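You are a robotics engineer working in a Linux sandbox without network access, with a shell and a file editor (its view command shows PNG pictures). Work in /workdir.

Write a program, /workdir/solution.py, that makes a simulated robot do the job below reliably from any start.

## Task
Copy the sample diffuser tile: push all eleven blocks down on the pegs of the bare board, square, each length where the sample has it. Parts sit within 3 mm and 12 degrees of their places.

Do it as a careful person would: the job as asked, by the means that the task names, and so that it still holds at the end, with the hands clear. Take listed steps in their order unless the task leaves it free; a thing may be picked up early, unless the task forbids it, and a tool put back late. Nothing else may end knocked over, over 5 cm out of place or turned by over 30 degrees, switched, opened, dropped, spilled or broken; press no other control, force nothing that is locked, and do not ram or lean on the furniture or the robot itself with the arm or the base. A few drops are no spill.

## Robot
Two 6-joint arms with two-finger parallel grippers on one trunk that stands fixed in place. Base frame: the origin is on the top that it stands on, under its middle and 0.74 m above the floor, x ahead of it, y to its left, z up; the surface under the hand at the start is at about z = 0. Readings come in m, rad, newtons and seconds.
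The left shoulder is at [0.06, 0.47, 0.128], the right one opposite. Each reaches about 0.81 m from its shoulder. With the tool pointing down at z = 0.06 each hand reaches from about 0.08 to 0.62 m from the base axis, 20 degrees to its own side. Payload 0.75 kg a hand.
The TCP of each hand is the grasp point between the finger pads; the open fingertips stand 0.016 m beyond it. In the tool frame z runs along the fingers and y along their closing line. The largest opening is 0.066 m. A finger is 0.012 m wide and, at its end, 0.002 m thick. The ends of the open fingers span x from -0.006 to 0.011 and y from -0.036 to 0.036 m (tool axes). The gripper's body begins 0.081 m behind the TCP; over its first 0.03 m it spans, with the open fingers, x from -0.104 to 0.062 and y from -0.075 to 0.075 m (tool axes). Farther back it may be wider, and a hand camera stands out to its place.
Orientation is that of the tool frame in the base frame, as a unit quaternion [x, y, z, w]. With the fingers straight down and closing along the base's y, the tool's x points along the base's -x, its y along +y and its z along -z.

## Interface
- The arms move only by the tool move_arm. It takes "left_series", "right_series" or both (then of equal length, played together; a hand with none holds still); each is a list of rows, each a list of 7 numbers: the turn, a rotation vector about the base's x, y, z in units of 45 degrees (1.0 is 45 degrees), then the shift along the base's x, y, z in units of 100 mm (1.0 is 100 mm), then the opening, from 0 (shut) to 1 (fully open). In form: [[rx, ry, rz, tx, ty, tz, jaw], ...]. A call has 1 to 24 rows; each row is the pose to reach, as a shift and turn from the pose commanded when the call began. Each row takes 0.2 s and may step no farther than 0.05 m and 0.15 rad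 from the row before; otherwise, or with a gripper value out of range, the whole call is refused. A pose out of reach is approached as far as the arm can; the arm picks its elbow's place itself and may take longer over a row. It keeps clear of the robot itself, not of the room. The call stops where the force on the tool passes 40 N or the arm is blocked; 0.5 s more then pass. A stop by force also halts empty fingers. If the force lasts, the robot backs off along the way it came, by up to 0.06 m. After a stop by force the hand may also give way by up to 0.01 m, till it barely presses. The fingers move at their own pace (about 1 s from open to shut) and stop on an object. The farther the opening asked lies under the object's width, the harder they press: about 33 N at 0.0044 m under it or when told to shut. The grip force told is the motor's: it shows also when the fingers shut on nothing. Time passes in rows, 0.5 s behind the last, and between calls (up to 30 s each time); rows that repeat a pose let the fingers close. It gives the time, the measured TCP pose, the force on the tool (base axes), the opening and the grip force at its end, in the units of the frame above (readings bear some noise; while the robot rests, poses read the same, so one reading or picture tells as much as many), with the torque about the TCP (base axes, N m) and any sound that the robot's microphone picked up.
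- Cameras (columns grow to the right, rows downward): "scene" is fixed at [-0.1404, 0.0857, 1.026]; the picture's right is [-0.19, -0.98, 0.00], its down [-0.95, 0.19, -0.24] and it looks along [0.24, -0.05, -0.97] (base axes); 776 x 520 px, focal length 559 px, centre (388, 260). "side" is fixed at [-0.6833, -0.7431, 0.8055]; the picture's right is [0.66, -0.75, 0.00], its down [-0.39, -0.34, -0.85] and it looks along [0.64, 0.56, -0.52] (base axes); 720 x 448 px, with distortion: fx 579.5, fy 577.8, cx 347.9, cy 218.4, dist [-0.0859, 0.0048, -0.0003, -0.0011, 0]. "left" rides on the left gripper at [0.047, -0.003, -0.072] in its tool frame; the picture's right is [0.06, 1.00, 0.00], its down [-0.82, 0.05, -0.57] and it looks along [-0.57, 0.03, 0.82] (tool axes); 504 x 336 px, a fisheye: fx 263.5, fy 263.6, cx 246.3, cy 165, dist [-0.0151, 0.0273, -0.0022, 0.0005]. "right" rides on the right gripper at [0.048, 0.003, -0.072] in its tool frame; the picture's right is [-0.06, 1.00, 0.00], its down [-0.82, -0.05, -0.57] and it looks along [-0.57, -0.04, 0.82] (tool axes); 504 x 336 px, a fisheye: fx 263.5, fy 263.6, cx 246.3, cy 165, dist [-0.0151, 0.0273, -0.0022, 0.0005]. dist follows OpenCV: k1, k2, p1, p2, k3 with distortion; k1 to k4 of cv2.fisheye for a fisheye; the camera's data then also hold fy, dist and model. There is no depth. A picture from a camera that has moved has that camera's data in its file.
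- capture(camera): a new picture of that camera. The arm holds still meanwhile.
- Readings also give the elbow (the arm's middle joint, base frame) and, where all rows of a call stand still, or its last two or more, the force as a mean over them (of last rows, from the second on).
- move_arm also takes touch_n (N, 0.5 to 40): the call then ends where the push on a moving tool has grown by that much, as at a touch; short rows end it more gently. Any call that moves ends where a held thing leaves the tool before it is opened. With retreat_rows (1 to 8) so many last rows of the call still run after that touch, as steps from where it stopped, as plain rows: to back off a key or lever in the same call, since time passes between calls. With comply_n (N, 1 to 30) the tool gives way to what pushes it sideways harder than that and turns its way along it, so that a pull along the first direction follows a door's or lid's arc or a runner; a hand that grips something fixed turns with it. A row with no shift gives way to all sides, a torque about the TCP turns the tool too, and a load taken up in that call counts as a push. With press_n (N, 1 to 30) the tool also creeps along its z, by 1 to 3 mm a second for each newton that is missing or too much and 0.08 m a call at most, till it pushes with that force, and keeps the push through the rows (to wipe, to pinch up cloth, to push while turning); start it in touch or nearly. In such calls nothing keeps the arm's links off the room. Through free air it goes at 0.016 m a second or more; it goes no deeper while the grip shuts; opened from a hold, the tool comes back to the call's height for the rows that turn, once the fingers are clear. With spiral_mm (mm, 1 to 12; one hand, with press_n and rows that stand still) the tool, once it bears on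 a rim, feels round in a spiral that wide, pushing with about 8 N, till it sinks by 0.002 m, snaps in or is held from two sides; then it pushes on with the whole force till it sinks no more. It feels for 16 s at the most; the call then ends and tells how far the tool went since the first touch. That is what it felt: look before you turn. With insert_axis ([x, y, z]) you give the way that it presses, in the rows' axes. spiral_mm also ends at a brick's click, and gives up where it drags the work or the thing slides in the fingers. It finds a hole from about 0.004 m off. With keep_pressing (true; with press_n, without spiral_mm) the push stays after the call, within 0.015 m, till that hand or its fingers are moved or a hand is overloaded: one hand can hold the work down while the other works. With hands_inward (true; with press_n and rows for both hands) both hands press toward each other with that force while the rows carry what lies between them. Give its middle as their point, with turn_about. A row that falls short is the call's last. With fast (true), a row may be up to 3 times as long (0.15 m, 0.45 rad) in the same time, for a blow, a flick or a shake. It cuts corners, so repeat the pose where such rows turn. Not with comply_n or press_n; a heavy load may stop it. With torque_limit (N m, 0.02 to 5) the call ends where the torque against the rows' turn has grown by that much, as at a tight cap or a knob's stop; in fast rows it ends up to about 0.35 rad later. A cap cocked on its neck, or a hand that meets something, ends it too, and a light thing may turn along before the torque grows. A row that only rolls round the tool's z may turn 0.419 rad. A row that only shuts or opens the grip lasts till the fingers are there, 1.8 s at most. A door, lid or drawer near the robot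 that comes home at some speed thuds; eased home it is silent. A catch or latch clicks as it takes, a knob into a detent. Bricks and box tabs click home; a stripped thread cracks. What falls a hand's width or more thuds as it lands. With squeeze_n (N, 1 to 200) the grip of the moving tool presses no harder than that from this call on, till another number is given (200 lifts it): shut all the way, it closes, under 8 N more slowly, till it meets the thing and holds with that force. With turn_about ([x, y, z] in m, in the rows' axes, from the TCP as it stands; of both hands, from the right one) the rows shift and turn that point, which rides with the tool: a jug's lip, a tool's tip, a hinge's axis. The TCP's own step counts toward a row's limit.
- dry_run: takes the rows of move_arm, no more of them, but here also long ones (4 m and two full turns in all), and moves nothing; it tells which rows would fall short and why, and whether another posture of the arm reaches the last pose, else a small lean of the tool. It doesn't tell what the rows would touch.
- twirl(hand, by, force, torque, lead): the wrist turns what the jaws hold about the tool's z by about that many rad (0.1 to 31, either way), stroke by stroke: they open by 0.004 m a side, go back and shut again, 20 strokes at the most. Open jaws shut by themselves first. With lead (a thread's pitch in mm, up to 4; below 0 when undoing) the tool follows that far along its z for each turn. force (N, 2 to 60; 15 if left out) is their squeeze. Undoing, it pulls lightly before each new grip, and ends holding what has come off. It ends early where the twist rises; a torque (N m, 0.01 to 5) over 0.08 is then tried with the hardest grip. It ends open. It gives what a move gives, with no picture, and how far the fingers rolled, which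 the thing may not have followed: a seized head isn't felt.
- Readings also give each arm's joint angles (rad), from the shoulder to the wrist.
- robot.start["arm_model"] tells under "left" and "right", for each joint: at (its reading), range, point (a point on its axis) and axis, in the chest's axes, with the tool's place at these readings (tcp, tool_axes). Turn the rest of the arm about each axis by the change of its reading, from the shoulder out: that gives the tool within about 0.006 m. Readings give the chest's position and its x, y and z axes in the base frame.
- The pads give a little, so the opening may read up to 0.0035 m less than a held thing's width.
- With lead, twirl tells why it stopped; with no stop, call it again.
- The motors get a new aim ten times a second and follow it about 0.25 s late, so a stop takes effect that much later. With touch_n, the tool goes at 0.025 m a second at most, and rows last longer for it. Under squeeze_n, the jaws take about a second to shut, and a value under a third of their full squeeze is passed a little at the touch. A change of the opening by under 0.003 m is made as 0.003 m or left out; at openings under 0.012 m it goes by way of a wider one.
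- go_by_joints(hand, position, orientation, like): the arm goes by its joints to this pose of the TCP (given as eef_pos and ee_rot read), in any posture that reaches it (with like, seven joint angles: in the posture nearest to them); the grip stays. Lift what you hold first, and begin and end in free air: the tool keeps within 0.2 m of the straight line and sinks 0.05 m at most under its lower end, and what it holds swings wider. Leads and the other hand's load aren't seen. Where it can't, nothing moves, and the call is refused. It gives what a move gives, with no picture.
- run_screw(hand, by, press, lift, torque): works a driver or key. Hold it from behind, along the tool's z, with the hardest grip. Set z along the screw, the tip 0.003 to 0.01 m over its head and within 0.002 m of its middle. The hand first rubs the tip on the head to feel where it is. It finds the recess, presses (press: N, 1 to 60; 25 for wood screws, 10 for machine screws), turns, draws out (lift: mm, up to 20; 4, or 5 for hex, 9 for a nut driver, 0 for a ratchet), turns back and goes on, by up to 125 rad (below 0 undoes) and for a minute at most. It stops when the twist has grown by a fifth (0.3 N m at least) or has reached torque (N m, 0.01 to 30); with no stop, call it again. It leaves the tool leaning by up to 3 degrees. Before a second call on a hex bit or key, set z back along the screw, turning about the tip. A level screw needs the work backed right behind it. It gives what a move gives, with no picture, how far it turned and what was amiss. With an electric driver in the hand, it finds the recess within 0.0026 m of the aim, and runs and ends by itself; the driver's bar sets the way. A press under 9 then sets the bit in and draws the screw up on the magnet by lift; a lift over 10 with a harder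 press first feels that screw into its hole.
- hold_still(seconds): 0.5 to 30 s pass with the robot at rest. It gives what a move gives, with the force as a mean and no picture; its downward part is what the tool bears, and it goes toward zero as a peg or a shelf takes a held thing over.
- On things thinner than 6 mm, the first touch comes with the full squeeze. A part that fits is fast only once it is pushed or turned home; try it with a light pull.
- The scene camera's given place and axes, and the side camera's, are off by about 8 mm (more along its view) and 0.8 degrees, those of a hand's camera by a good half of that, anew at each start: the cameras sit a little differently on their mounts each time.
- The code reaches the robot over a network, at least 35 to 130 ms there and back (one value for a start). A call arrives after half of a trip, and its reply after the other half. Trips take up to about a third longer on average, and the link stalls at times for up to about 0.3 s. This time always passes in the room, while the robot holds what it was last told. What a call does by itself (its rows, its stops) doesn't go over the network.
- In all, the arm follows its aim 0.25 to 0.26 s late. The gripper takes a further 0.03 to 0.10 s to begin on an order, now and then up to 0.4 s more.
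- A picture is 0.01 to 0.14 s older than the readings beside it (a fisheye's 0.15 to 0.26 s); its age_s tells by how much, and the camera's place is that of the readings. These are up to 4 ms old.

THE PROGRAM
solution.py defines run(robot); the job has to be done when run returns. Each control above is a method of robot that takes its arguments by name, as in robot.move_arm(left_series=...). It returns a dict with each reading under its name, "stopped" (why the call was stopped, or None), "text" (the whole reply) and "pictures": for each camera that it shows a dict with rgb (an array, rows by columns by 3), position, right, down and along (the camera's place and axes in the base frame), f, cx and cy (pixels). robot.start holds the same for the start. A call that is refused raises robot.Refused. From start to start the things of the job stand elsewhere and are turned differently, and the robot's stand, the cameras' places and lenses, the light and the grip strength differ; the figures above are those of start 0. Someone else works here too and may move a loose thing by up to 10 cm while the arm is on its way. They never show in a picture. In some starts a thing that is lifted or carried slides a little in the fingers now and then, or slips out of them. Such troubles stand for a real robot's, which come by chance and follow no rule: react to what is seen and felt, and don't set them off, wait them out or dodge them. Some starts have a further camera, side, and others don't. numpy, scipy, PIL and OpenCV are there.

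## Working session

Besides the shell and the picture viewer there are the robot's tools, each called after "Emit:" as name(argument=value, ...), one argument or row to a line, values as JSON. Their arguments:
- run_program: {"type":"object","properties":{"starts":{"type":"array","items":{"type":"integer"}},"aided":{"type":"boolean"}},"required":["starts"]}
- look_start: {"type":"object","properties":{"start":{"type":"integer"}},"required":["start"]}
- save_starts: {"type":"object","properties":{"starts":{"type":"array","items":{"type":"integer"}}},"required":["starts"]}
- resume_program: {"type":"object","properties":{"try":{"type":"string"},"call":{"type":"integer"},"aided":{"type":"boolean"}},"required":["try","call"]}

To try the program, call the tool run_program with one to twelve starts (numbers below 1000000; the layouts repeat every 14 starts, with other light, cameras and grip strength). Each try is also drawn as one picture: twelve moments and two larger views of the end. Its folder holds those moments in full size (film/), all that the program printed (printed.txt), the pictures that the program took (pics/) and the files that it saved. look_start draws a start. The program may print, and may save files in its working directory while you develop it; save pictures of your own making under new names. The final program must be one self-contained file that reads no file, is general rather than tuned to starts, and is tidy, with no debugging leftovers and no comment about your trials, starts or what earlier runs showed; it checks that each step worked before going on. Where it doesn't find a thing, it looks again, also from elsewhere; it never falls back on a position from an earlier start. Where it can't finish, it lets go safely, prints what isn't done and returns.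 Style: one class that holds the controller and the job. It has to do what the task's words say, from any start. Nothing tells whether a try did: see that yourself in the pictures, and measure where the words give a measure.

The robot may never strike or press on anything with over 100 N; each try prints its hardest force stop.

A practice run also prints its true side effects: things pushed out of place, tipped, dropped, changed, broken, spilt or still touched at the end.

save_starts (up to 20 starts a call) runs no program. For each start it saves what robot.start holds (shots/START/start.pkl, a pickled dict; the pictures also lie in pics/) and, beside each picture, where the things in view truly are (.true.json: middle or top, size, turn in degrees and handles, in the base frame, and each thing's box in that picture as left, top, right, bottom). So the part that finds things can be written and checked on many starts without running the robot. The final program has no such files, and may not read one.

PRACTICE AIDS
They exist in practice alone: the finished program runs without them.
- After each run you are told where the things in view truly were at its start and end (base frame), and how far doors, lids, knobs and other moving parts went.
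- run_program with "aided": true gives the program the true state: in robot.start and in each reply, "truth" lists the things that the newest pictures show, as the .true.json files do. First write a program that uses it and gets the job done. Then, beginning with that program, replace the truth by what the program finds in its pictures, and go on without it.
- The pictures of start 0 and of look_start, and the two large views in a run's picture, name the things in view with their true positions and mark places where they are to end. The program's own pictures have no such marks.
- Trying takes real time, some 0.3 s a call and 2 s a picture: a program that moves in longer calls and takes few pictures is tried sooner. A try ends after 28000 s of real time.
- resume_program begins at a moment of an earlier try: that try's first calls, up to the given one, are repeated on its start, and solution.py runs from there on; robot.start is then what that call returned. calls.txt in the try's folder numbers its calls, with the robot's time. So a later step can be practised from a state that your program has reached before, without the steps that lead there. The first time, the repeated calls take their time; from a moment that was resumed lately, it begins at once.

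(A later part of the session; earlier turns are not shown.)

View /workdir/tmp/sc0.png

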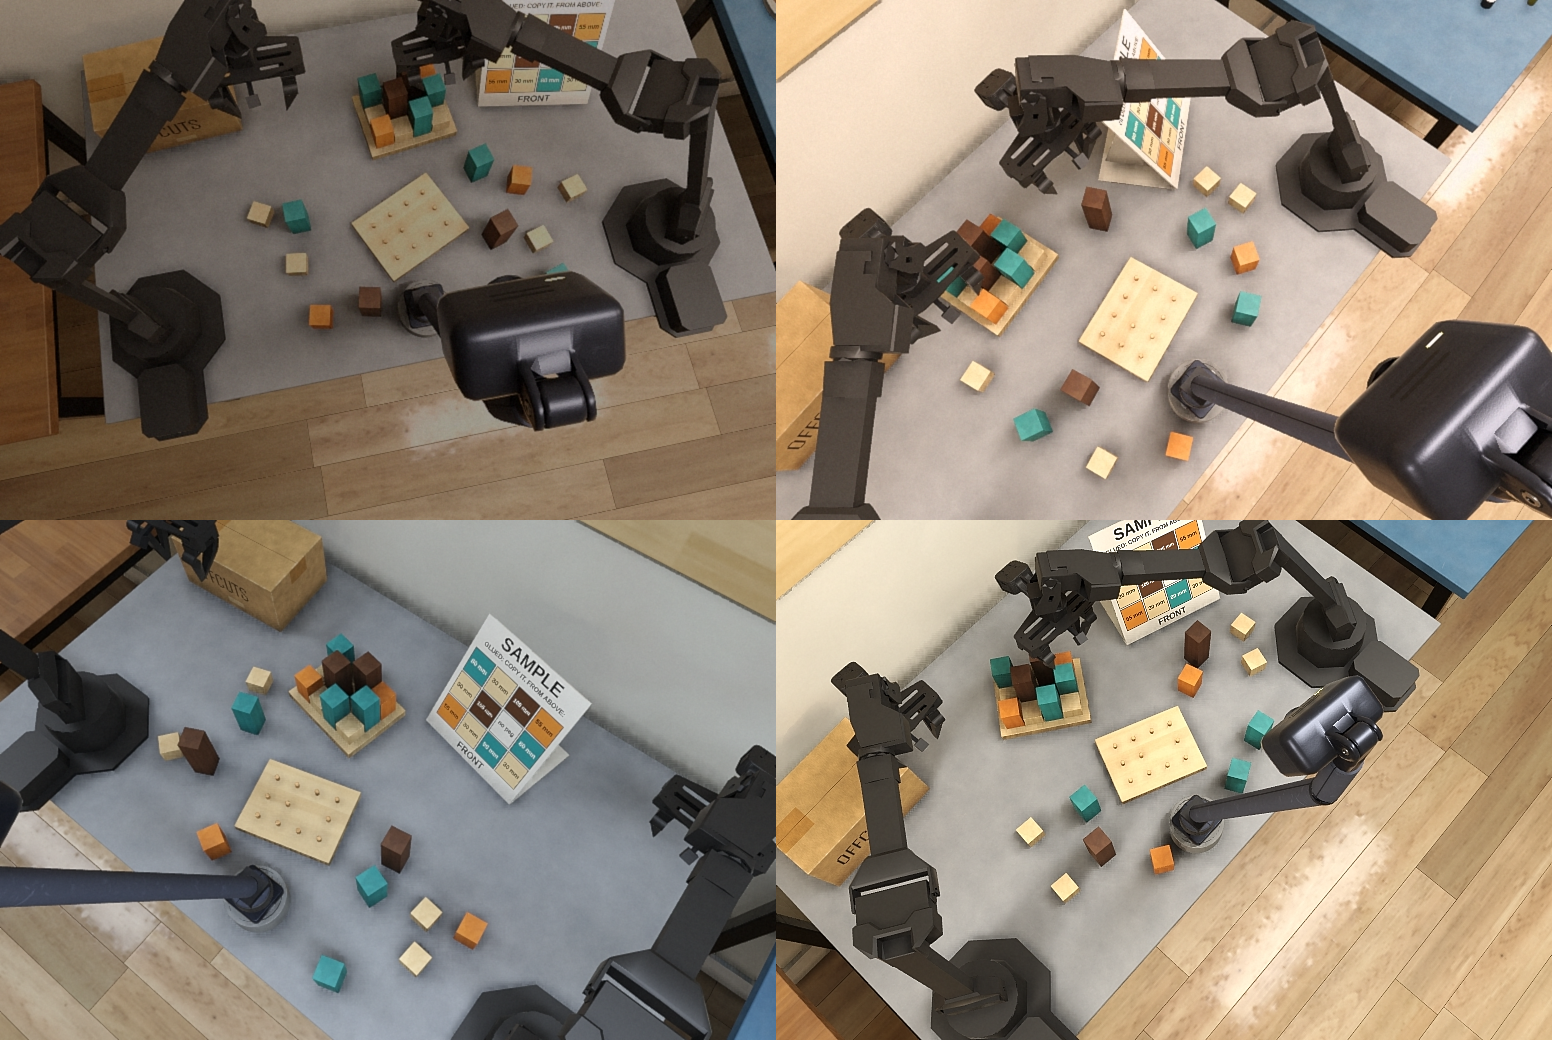

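View /workdir/tmp/sc4.png

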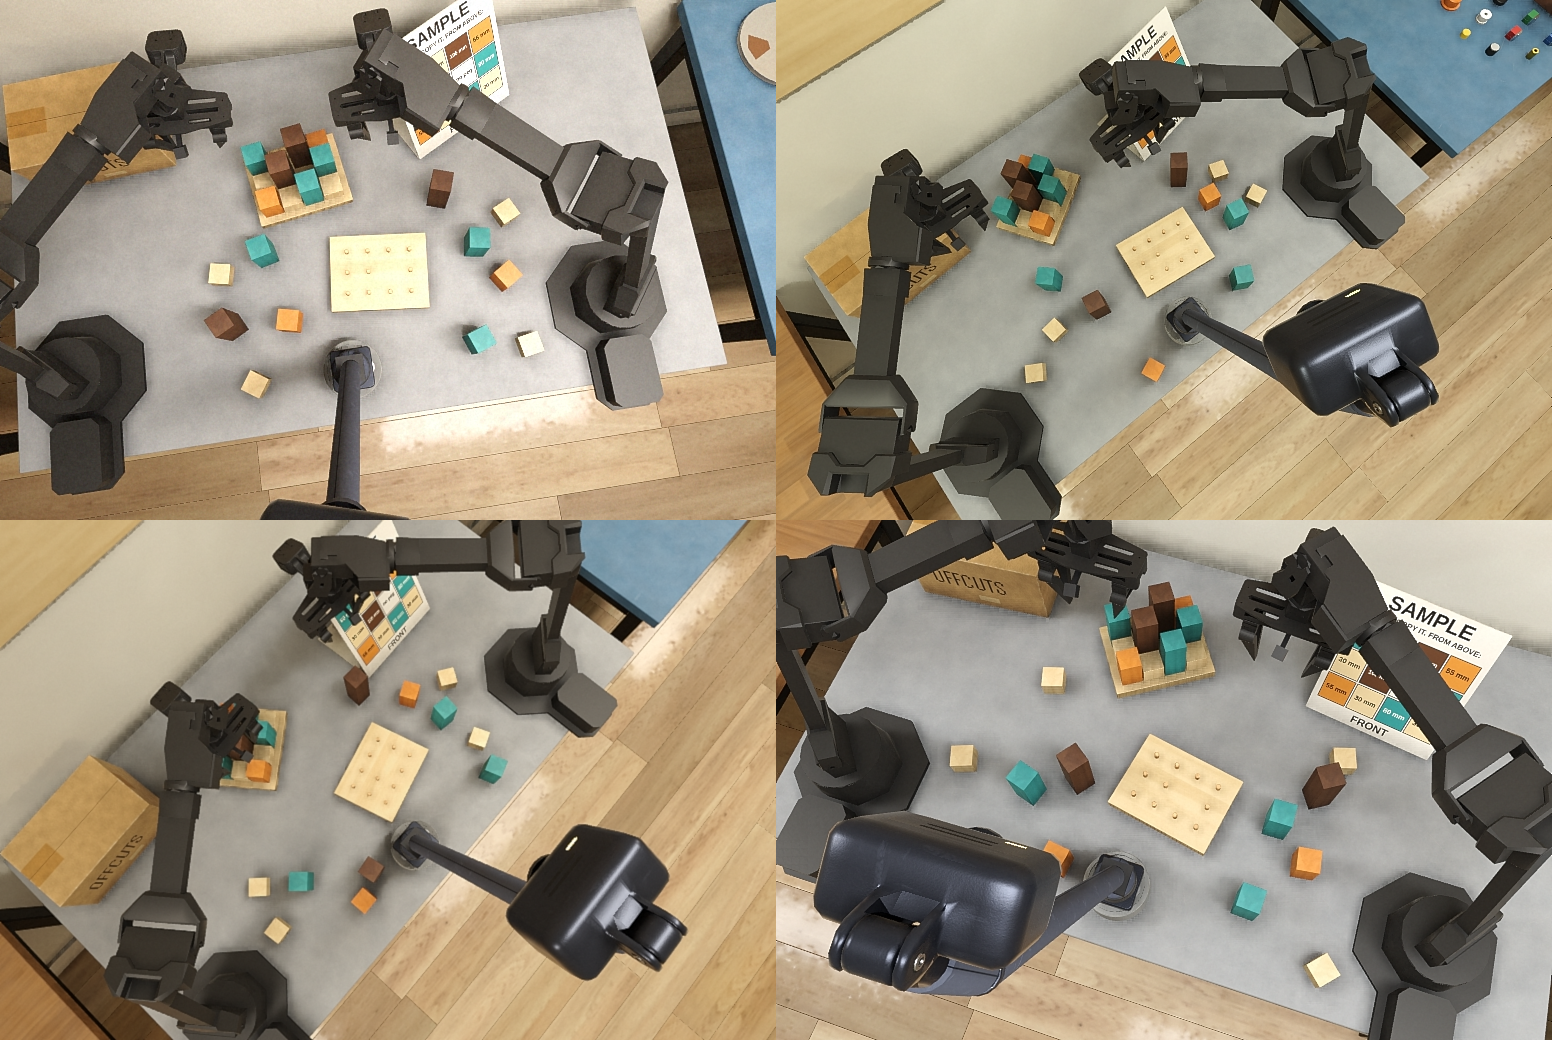

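View /workdir/tmp/sc8.png

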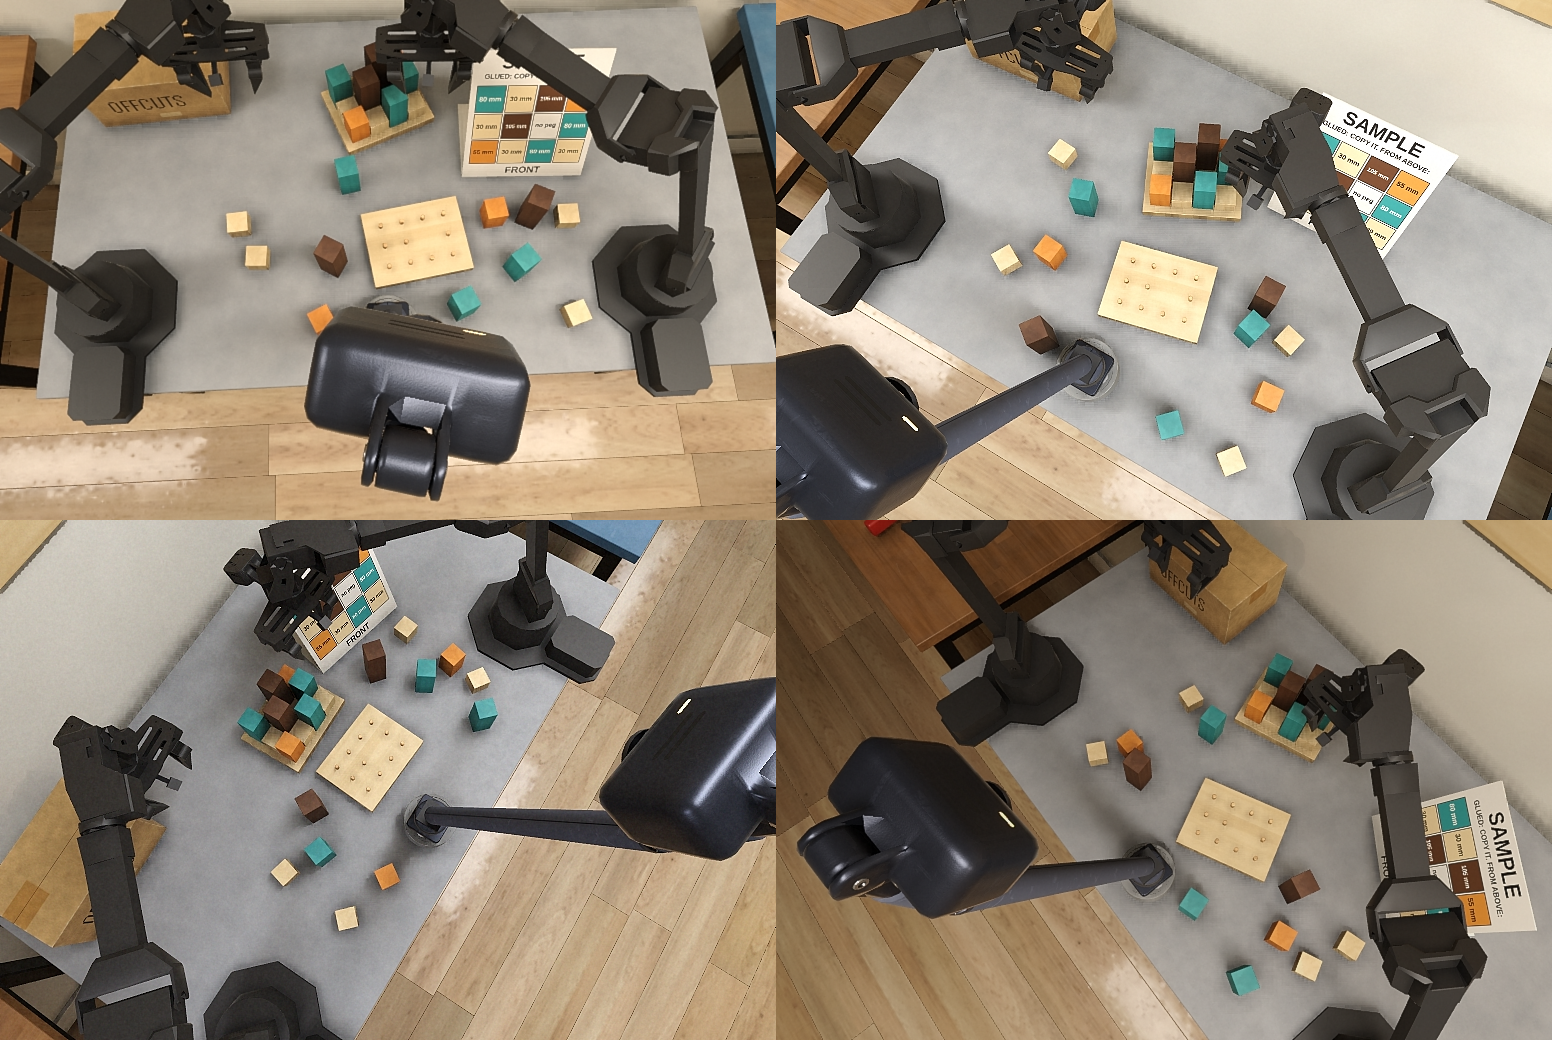

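```bash
cd /workdir; python3 - <<'E'
import cv2,numpy as np,pickle
d=pickle.load(open(f'shots/2/start.pkl','rb'))
im=d['pictures']['scene']['rgb'][:,:,::-1]
cv2.imwrite('tmp/a.png',cv2.resize(im[80:380,180:620],None,fx=3.5,fy=3.5,interpolation=cv2.INTER_CUBIC))
ims=[]
for s in range(6):
    d=pickle.load(open(f'shots/{s}/start.pkl','rb'))
    ims.append(np.vstack([d['pictures'][c]['rgb'][:,:,::-1] for c in ('left','right')]))
cv2.imwrite('tmp/b.png',np.vstack([np.hstack(ims[:3]),np.hstack(ims[3:])]))
ims=[]
for s in range(4):
    d=pickle.load(open(f'shots/{s}/start.pkl','rb'))
    ims.append(d['pictures']['side']['rgb'][:,:,::-1])
cv2.imwrite('tmp/c.png',np.vstack([np.hstack(ims[:2]),np.hstack(ims[2:])]))
E
```

```text
(no output)
```

View /workdir/tmp/a.png

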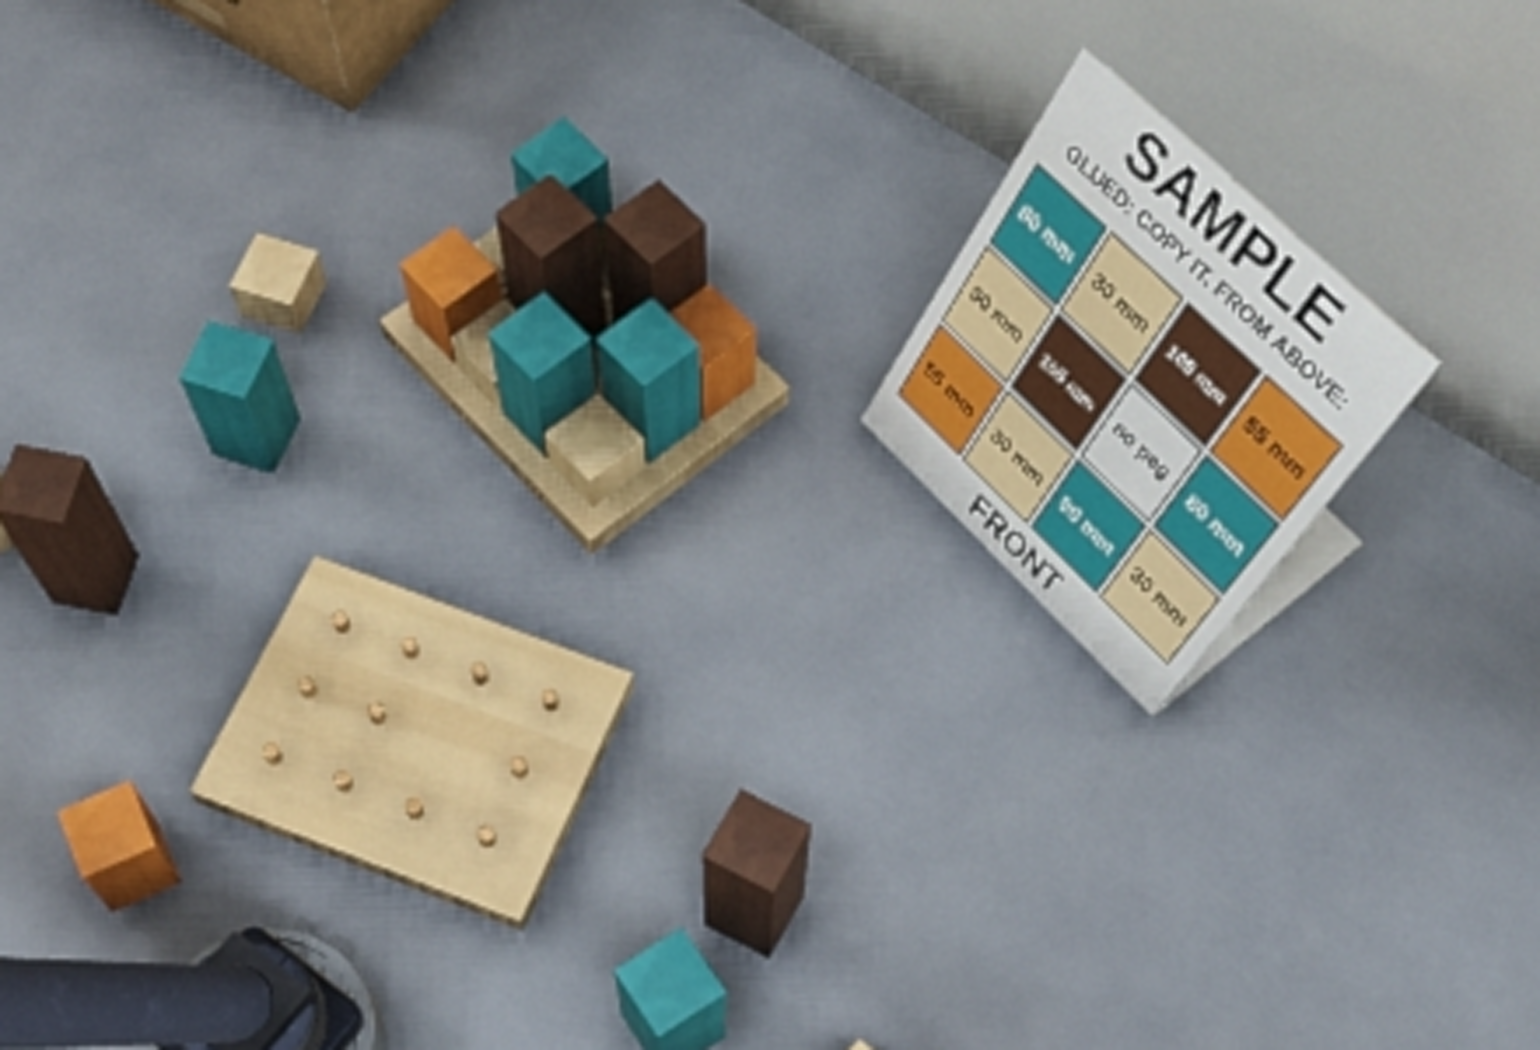

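View /workdir/tmp/b.png

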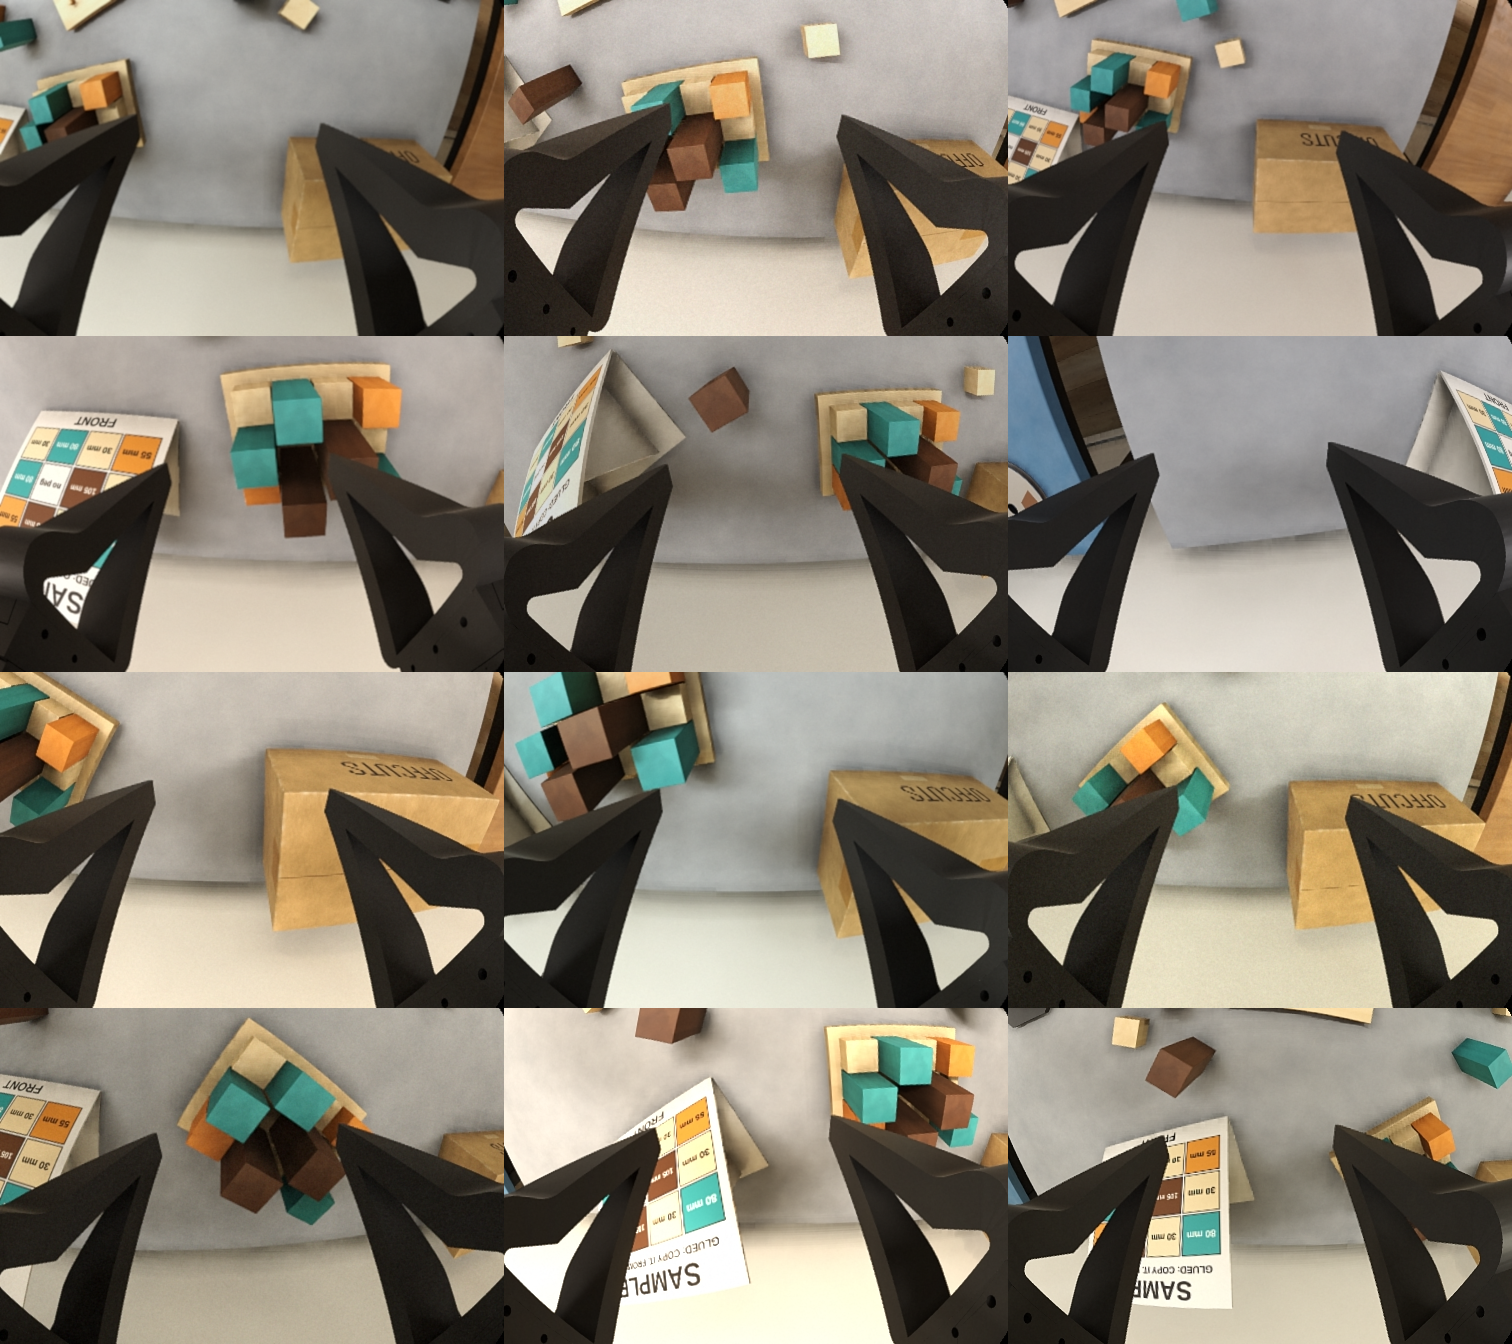

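View /workdir/tmp/c.png

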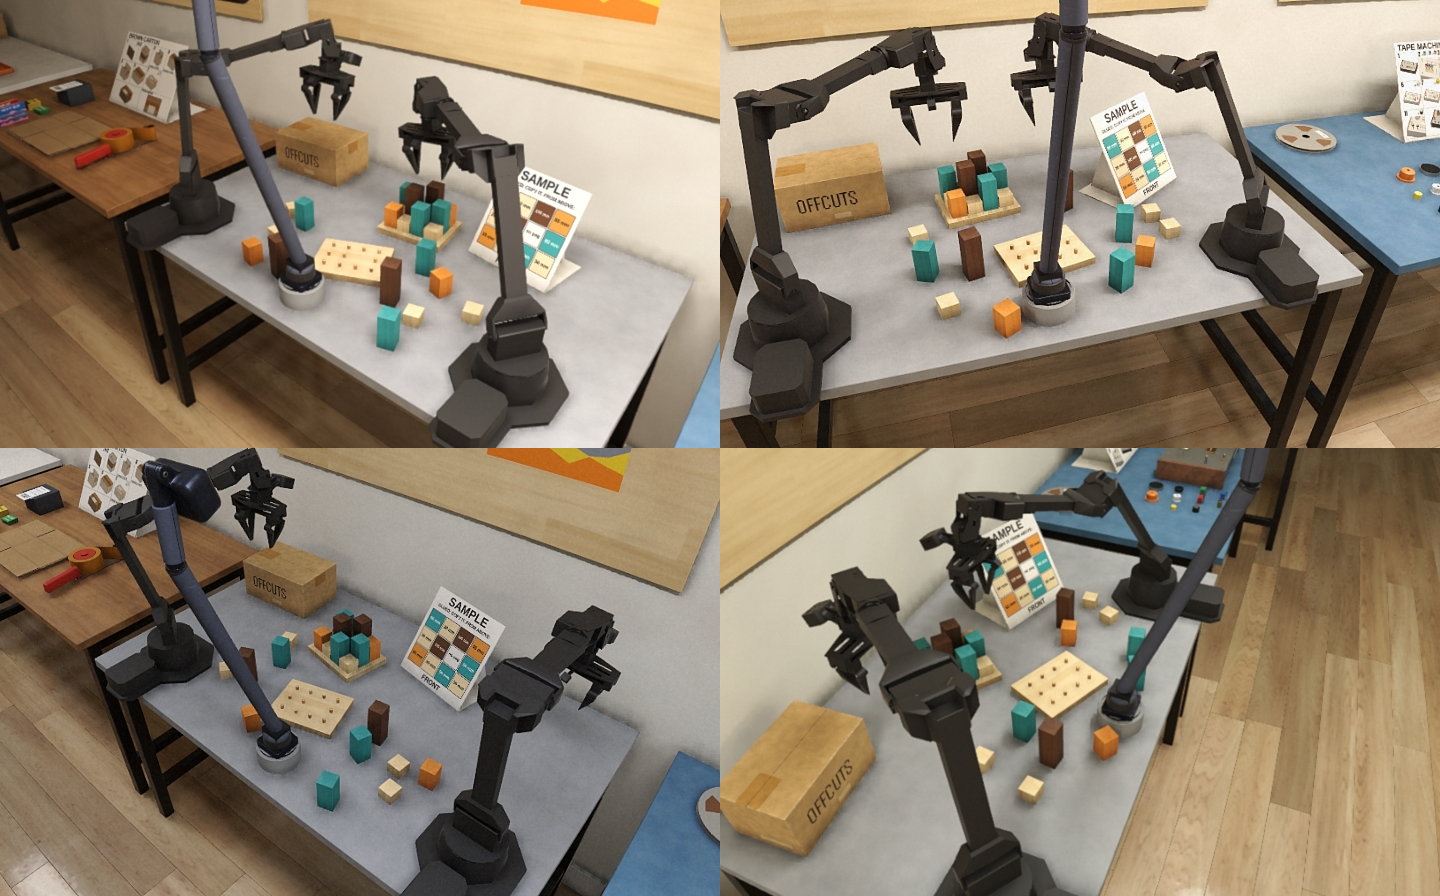

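Emit:
look_start(
  start=2,
)

```text
clock: 0.0
left_eef_pos: [0.2769, 0.315, 0.3395]
left_ee_rot: [0.0, 1.0, 0.005, -0.007]
left_contact_force: [-0.1, -0.3, -0.2]
left_moment: [-0.02, 0.0, 0.02]
left_gripper_width: 0.066
left_grip_force: 0.1
left_joint angles: [0.621, -0.232, 0.0, 1.443, 0.0, 1.948, 0.62]
left_elbow: [0.051, 0.4771, 0.434]
right_eef_pos: [0.3948, -0.4701, 0.2023]
right_ee_rot: [-0.003, 1.0, -0.001, -0.009]
right_contact_force: [0.1, 1.0, -0.2]
right_moment: [0.0, -0.01, 0.01]
right_gripper_width: 0.066
right_grip_force: 0.0
right_joint angles: [0.0, -0.065, 0.0, 1.733, -0.002, 1.492, -0.007]
right_elbow: [0.0998, -0.47, 0.431]
chest position: [0.0001, -0.0001, 0.128]
chest axes: [[1.0, 0.0, 0.0], [0.0, 1.0, 0.0], [0.0, 0.0, 1.0]]
pictures: runs/002_start2/pics/000_scene.png, runs/002_start2/pics/000_right.png, runs/002_start2/pics/000_left.png, runs/002_start2/pics/000_side.png
```

View /workdir/runs/002_start2/pics/000_scene.png

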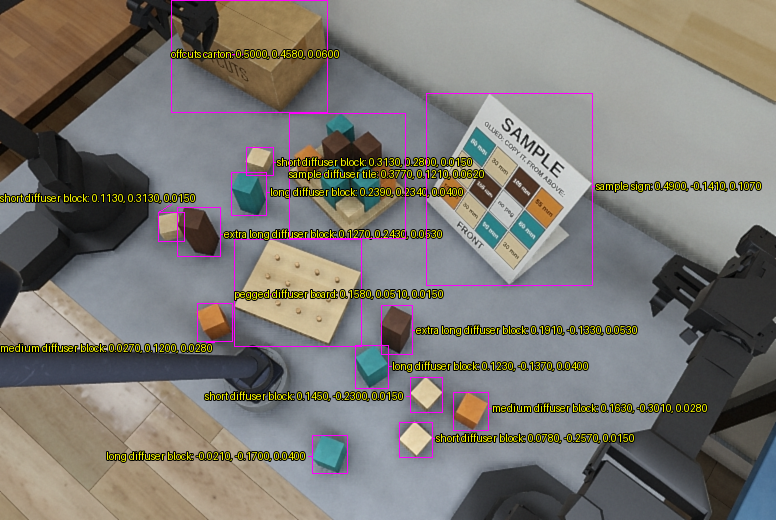

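```bash
cd /workdir; cat > solution.py <<'E'
import numpy as np, pickle, time, os
from scipy.spatial.transform import Rotation as Rot

LOG=[]
def down(yaw):
    return Rot.from_euler('z',yaw).as_matrix()@np.diag([-1.,1,-1])

class X:
    def __init__(s,robot):
        s.r=robot; s.last=robot.start; s.jaw={'left':1.,'right':1.}
        LOG.append(('start',{},robot.start))
    def call(s,name,**kw):
        t=time.time()
        rep=getattr(s.r,name)(**kw)
        LOG.append((name,kw,rep))
        if 'left_eef_pos' in rep: s.last=rep
        print(len(LOG)-1,name,'real %.2f'%(time.time()-t),'clock',rep.get('clock'),'stopped',rep.get('stopped'),list(rep.get('pictures',{})))
        return rep
    def pose(s,h):
        return np.array(s.last[h+'_eef_pos']),Rot.from_quat(s.last[h+'_ee_rot']).as_matrix()
    def rel(s,h,dp,dr=(0,0,0),step=0.04,**kw):
        dp=np.array(dp,float);dr=np.array(dr,float)
        n=int(max(1,np.ceil(np.linalg.norm(dp)/step),np.ceil(np.linalg.norm(dr)/0.13)))
        rows=[list(dr*(i+1)/n/(np.pi/4))+list(dp*(i+1)/n*10)+[s.jaw[h]] for i in range(n)]
        return s.call('move_arm',**{h+'_series':[[float(v) for v in r] for r in rows]},**kw)
    def go(s,h,p,R,**kw):
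        p0,R0=s.pose(h)
        rep=s.rel(h,np.array(p)-p0,Rot.from_matrix(R@R0.T).as_rotvec(),**kw)
        p1,R1=s.pose(h)
        print('   err',np.round((p1-p)*1000,1),np.round(np.degrees(Rot.from_matrix(R1@R.T).as_rotvec()),2),rep[h+'_contact_force'])
        return rep

def run(robot):
    print(os.getcwd(), [a for a in dir(robot) if not a.startswith('_')])
    x=X(robot)
    try:
        b=[t for t in robot.start['truth'] if 'board' in t['name']][0]
        c=np.array(b['centre']); yaw=np.radians(b['yaw']+90)
        for h in ('left','right'):
            p0,R0=x.pose(h)
            x.go(h,[p0[0],p0[1],0.28],R0)
            rep=x.go(h,[c[0],c[1],0.22],down(yaw))
            print(rep['text'])
            rep=x.call('capture',camera=h); print(rep['text']); print({k:v for k,v in rep.items() if k not in('text','pictures')})
            x.go(h,[c[0]-0.02,c[1],0.14],down(yaw))
            x.call('capture',camera=h)
            x.go(h,[c[0]-0.02,c[1],0.09],down(yaw))
            x.call('capture',camera=h)
            for ax in range(3):
                for sg in (1,1,1,1,1,1,-1,-1,-1,-1,-1,-1):
                    pa,_=x.pose(h)
                    d=np.zeros(3); d[ax]=sg*0.001
                    rep=x.rel(h,d)
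                    pb,_=x.pose(h)
                    print('   step',d*1000,np.round((pb-pa)*1000,1),rep[h+'_contact_force'])
            x.go(h,[c[0],c[1],0.26],down(yaw))
            x.go(h,[0.25,0.3 if h=='left' else -0.3,0.28],down(0))
    finally:
        pickle.dump(LOG,open('log.pkl','wb'))
E
```

```text
(no output)
```

Emit:
run_program(
  starts=[2],
  aided=true,
)

```text
start 2: the program ran to its end; ended at 79 s after 90 calls; force stops 0; side effects: none; picture: runs/003_start2/film.png
truly, at the start (base frame, m): pegged diffuser board middle [0.158, 0.051, 0.015], turned -74.0 degrees; medium diffuser block middle [0.027, 0.12, 0.028], turned -117.0 degrees; short diffuser block middle [0.078, -0.257, 0.015], turned -95.0 degrees; long diffuser block middle [0.123, -0.137, 0.04], turned -109.0 degrees; short diffuser block middle [0.113, 0.313, 0.015], turned -129.0 degrees; short diffuser block middle [0.145, -0.23, 0.015], turned -96.0 degrees; extra long diffuser block middle [0.127, 0.243, 0.053], turned -65.0 degrees; long diffuser block middle [0.239, 0.234, 0.04], turned -72.0 degrees; long diffuser block middle [-0.021, -0.17, 0.04], turned -73.0 degrees; short diffuser block middle [0.313, 0.28, 0.015], turned -72.0 degrees; extra long diffuser block middle [0.191, -0.133, 0.053], turned -81.0 degrees; medium diffuser block middle [0.163, -0.301, 0.028], turned -83.0 degrees; sample sign middle [0.49, -0.141, 0.107], turned -103.0 degrees; sample diffuser tile middle [0.377, 0.121, 0.062], turned -101.0 degrees; offcuts carton middle [0.5, 0.458, 0.06], turned -86.0 degrees
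truly, at the end (base frame, m): pegged diffuser board middle [0.158, 0.051, 0.015], turned -74.0 degrees; medium diffuser block middle [0.027, 0.12, 0.028], turned -117.0 degrees; short diffuser block middle [0.078, -0.257, 0.015], turned -95.0 degrees; long diffuser block middle [0.123, -0.137, 0.04], turned -109.0 degrees; short diffuser block middle [0.113, 0.313, 0.015], turned -129.0 degrees; short diffuser block middle [0.145, -0.23, 0.015], turned -96.0 degrees; extra long diffuser block middle [0.127, 0.243, 0.053], turned -65.0 degrees; long diffuser block middle [0.239, 0.234, 0.04], turned -72.0 degrees; long diffuser block middle [-0.021, -0.17, 0.04], turned -73.0 degrees; short diffuser block middle [0.313, 0.28, 0.015], turned -72.0 degrees; extra long diffuser block middle [0.191, -0.133, 0.053], turned -81.0 degrees; medium diffuser block middle [0.163, -0.301, 0.028], turned -83.0 degrees; sample diffuser tile middle [0.377, 0.121, 0.062], turned -101.0 degrees; sample sign middle [0.49, -0.141, 0.107], turned -103.0 degrees; offcuts carton middle [0.5, 0.458, 0.06], turned -86.0 degrees
.2 -0.4  0.2] [-0.3, -1.0, -1.1]
67 move_arm real 0.49 clock 58.0 stopped None []
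   step [0. 1. 0.] [0.  0.7 1.8] [-0.5, -1.9, -2.2]
68 move_arm real 0.48 clock 58.8 stopped None []
   step [0. 1. 0.] [0.2 1.3 2.4] [-0.5, -3.3, -0.8]
69 move_arm real 0.47 clock 59.6 stopped None []
   step [0. 1. 0.] [0.1 1.6 2.8] [-0.7, -3.3, -0.6]
70 move_arm real 0.49 clock 60.4 stopped None []
   step [0. 1. 0.] [0.2 1.4 1.2] [-0.9, -3.7, 0.5]
71 move_arm real 0.60 clock 61.2 stopped None []
   step [ 0. -1.  0.] [ 0.   0.4 -0.1] [0.2, 0.6, 0.5]
72 move_arm real 0.39 clock 62.0 stopped None []
   step [ 0. -1.  0.] [-0.2 -0.6 -1.5] [-0.4, 2.6, 0.4]
73 move_arm real 0.40 clock 62.8 stopped None []
   step [ 0. -1.  0.] [ 0.  -0.4 -1.2] [0.2, 3.0, 0.8]
74 move_arm real 0.41 clock 63.6 stopped None []
   step [ 0. -1.  0.] [-0.4 -1.3 -2.7] [1.8, 3.4, 0.7]
75 move_arm real 0.45 clock 64.4 stopped None []
   step [ 0. -1.  0.] [ 0.1 -1.  -1.6] [0.4, 3.5, 0.0]
76 move_arm real 0.45 clock 65.2 stopped None []
   step [ 0. -1.  0.] [-0.5 -1.7 -3.9] [0.1, 4.8, 1.2]
77 move_arm real 0.44 clock 66.0 stopped None []
   step [0. 0. 1.] [-0.3 -1.   0.3] [1.6, 0.8, 0.2]
78 move_arm real 0.59 clock 66.8 stopped None []
   step [0. 0. 1.] [-0.1 -0.3  0.2] [0.7, 2.6, -0.3]
79 move_arm real 0.44 clock 67.6 stopped None []
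   step [0. 0. 1.] [-0.1 -0.3  0.6] [0.7, 1.9, -0.9]
80 move_arm real 0.41 clock 68.4 stopped None []
   step [0. 0. 1.] [-0.1 -0.4  0.5] [0.9, -0.1, -0.9]
81 move_arm real 0.40 clock 69.2 stopped None []
   step [0. 0. 1.] [-0.2 -0.4  0.2] [0.4, -0.1, -1.1]
82 move_arm real 0.39 clock 70.0 stopped None []
   step [0. 0. 1.] [0.  0.3 1.2] [0.6, 0.4, -2.3]
83 move_arm real 0.38 clock 70.8 stopped None []
   step [ 0.  0. -1.] [0.  0.4 0.5] [0.4, 0.4, -0.9]
84 move_arm real 0.42 clock 71.7 stopped None []
   step [ 0.  0. -1.] [0.1 0.4 0.2] [0.7, 1.5, 0.3]
85 move_arm real 0.54 clock 72.5 stopped None []
   step [ 0.  0. -1.] [0.  0.5 0.2] [0.2, 2.5, 0.6]
86 move_arm real 0.41 clock 73.4 stopped None []
   step [ 0.  0. -1.] [0.  0.4 0.1] [0.6, 3.7, 0.1]
87 move_arm real 0.46 clock 74.2 stopped None []
   step [ 0.  0. -1.] [0.  0.1 0.3] [0.2, 3.2, -1.1]
88 move_arm real 0.49 clock 75.0 stopped None []
   step [ 0.  0. -1.] [ 0.   0.3 -0.5] [0.8, 3.3, -0.2]
89 move_arm real 0.89 clock 76.4 stopped None []
   err [ -8.4   2.7 -32.4] [ 1.3  -0.16 -0.49] [-0.1, -2.5, 0.0]
90 move_arm real 1.32 clock 79.3 stopped None []
   err [3.5 1.8 3.1] [0.23 0.34 0.23] [0.2, 1.3, 1.1]
```

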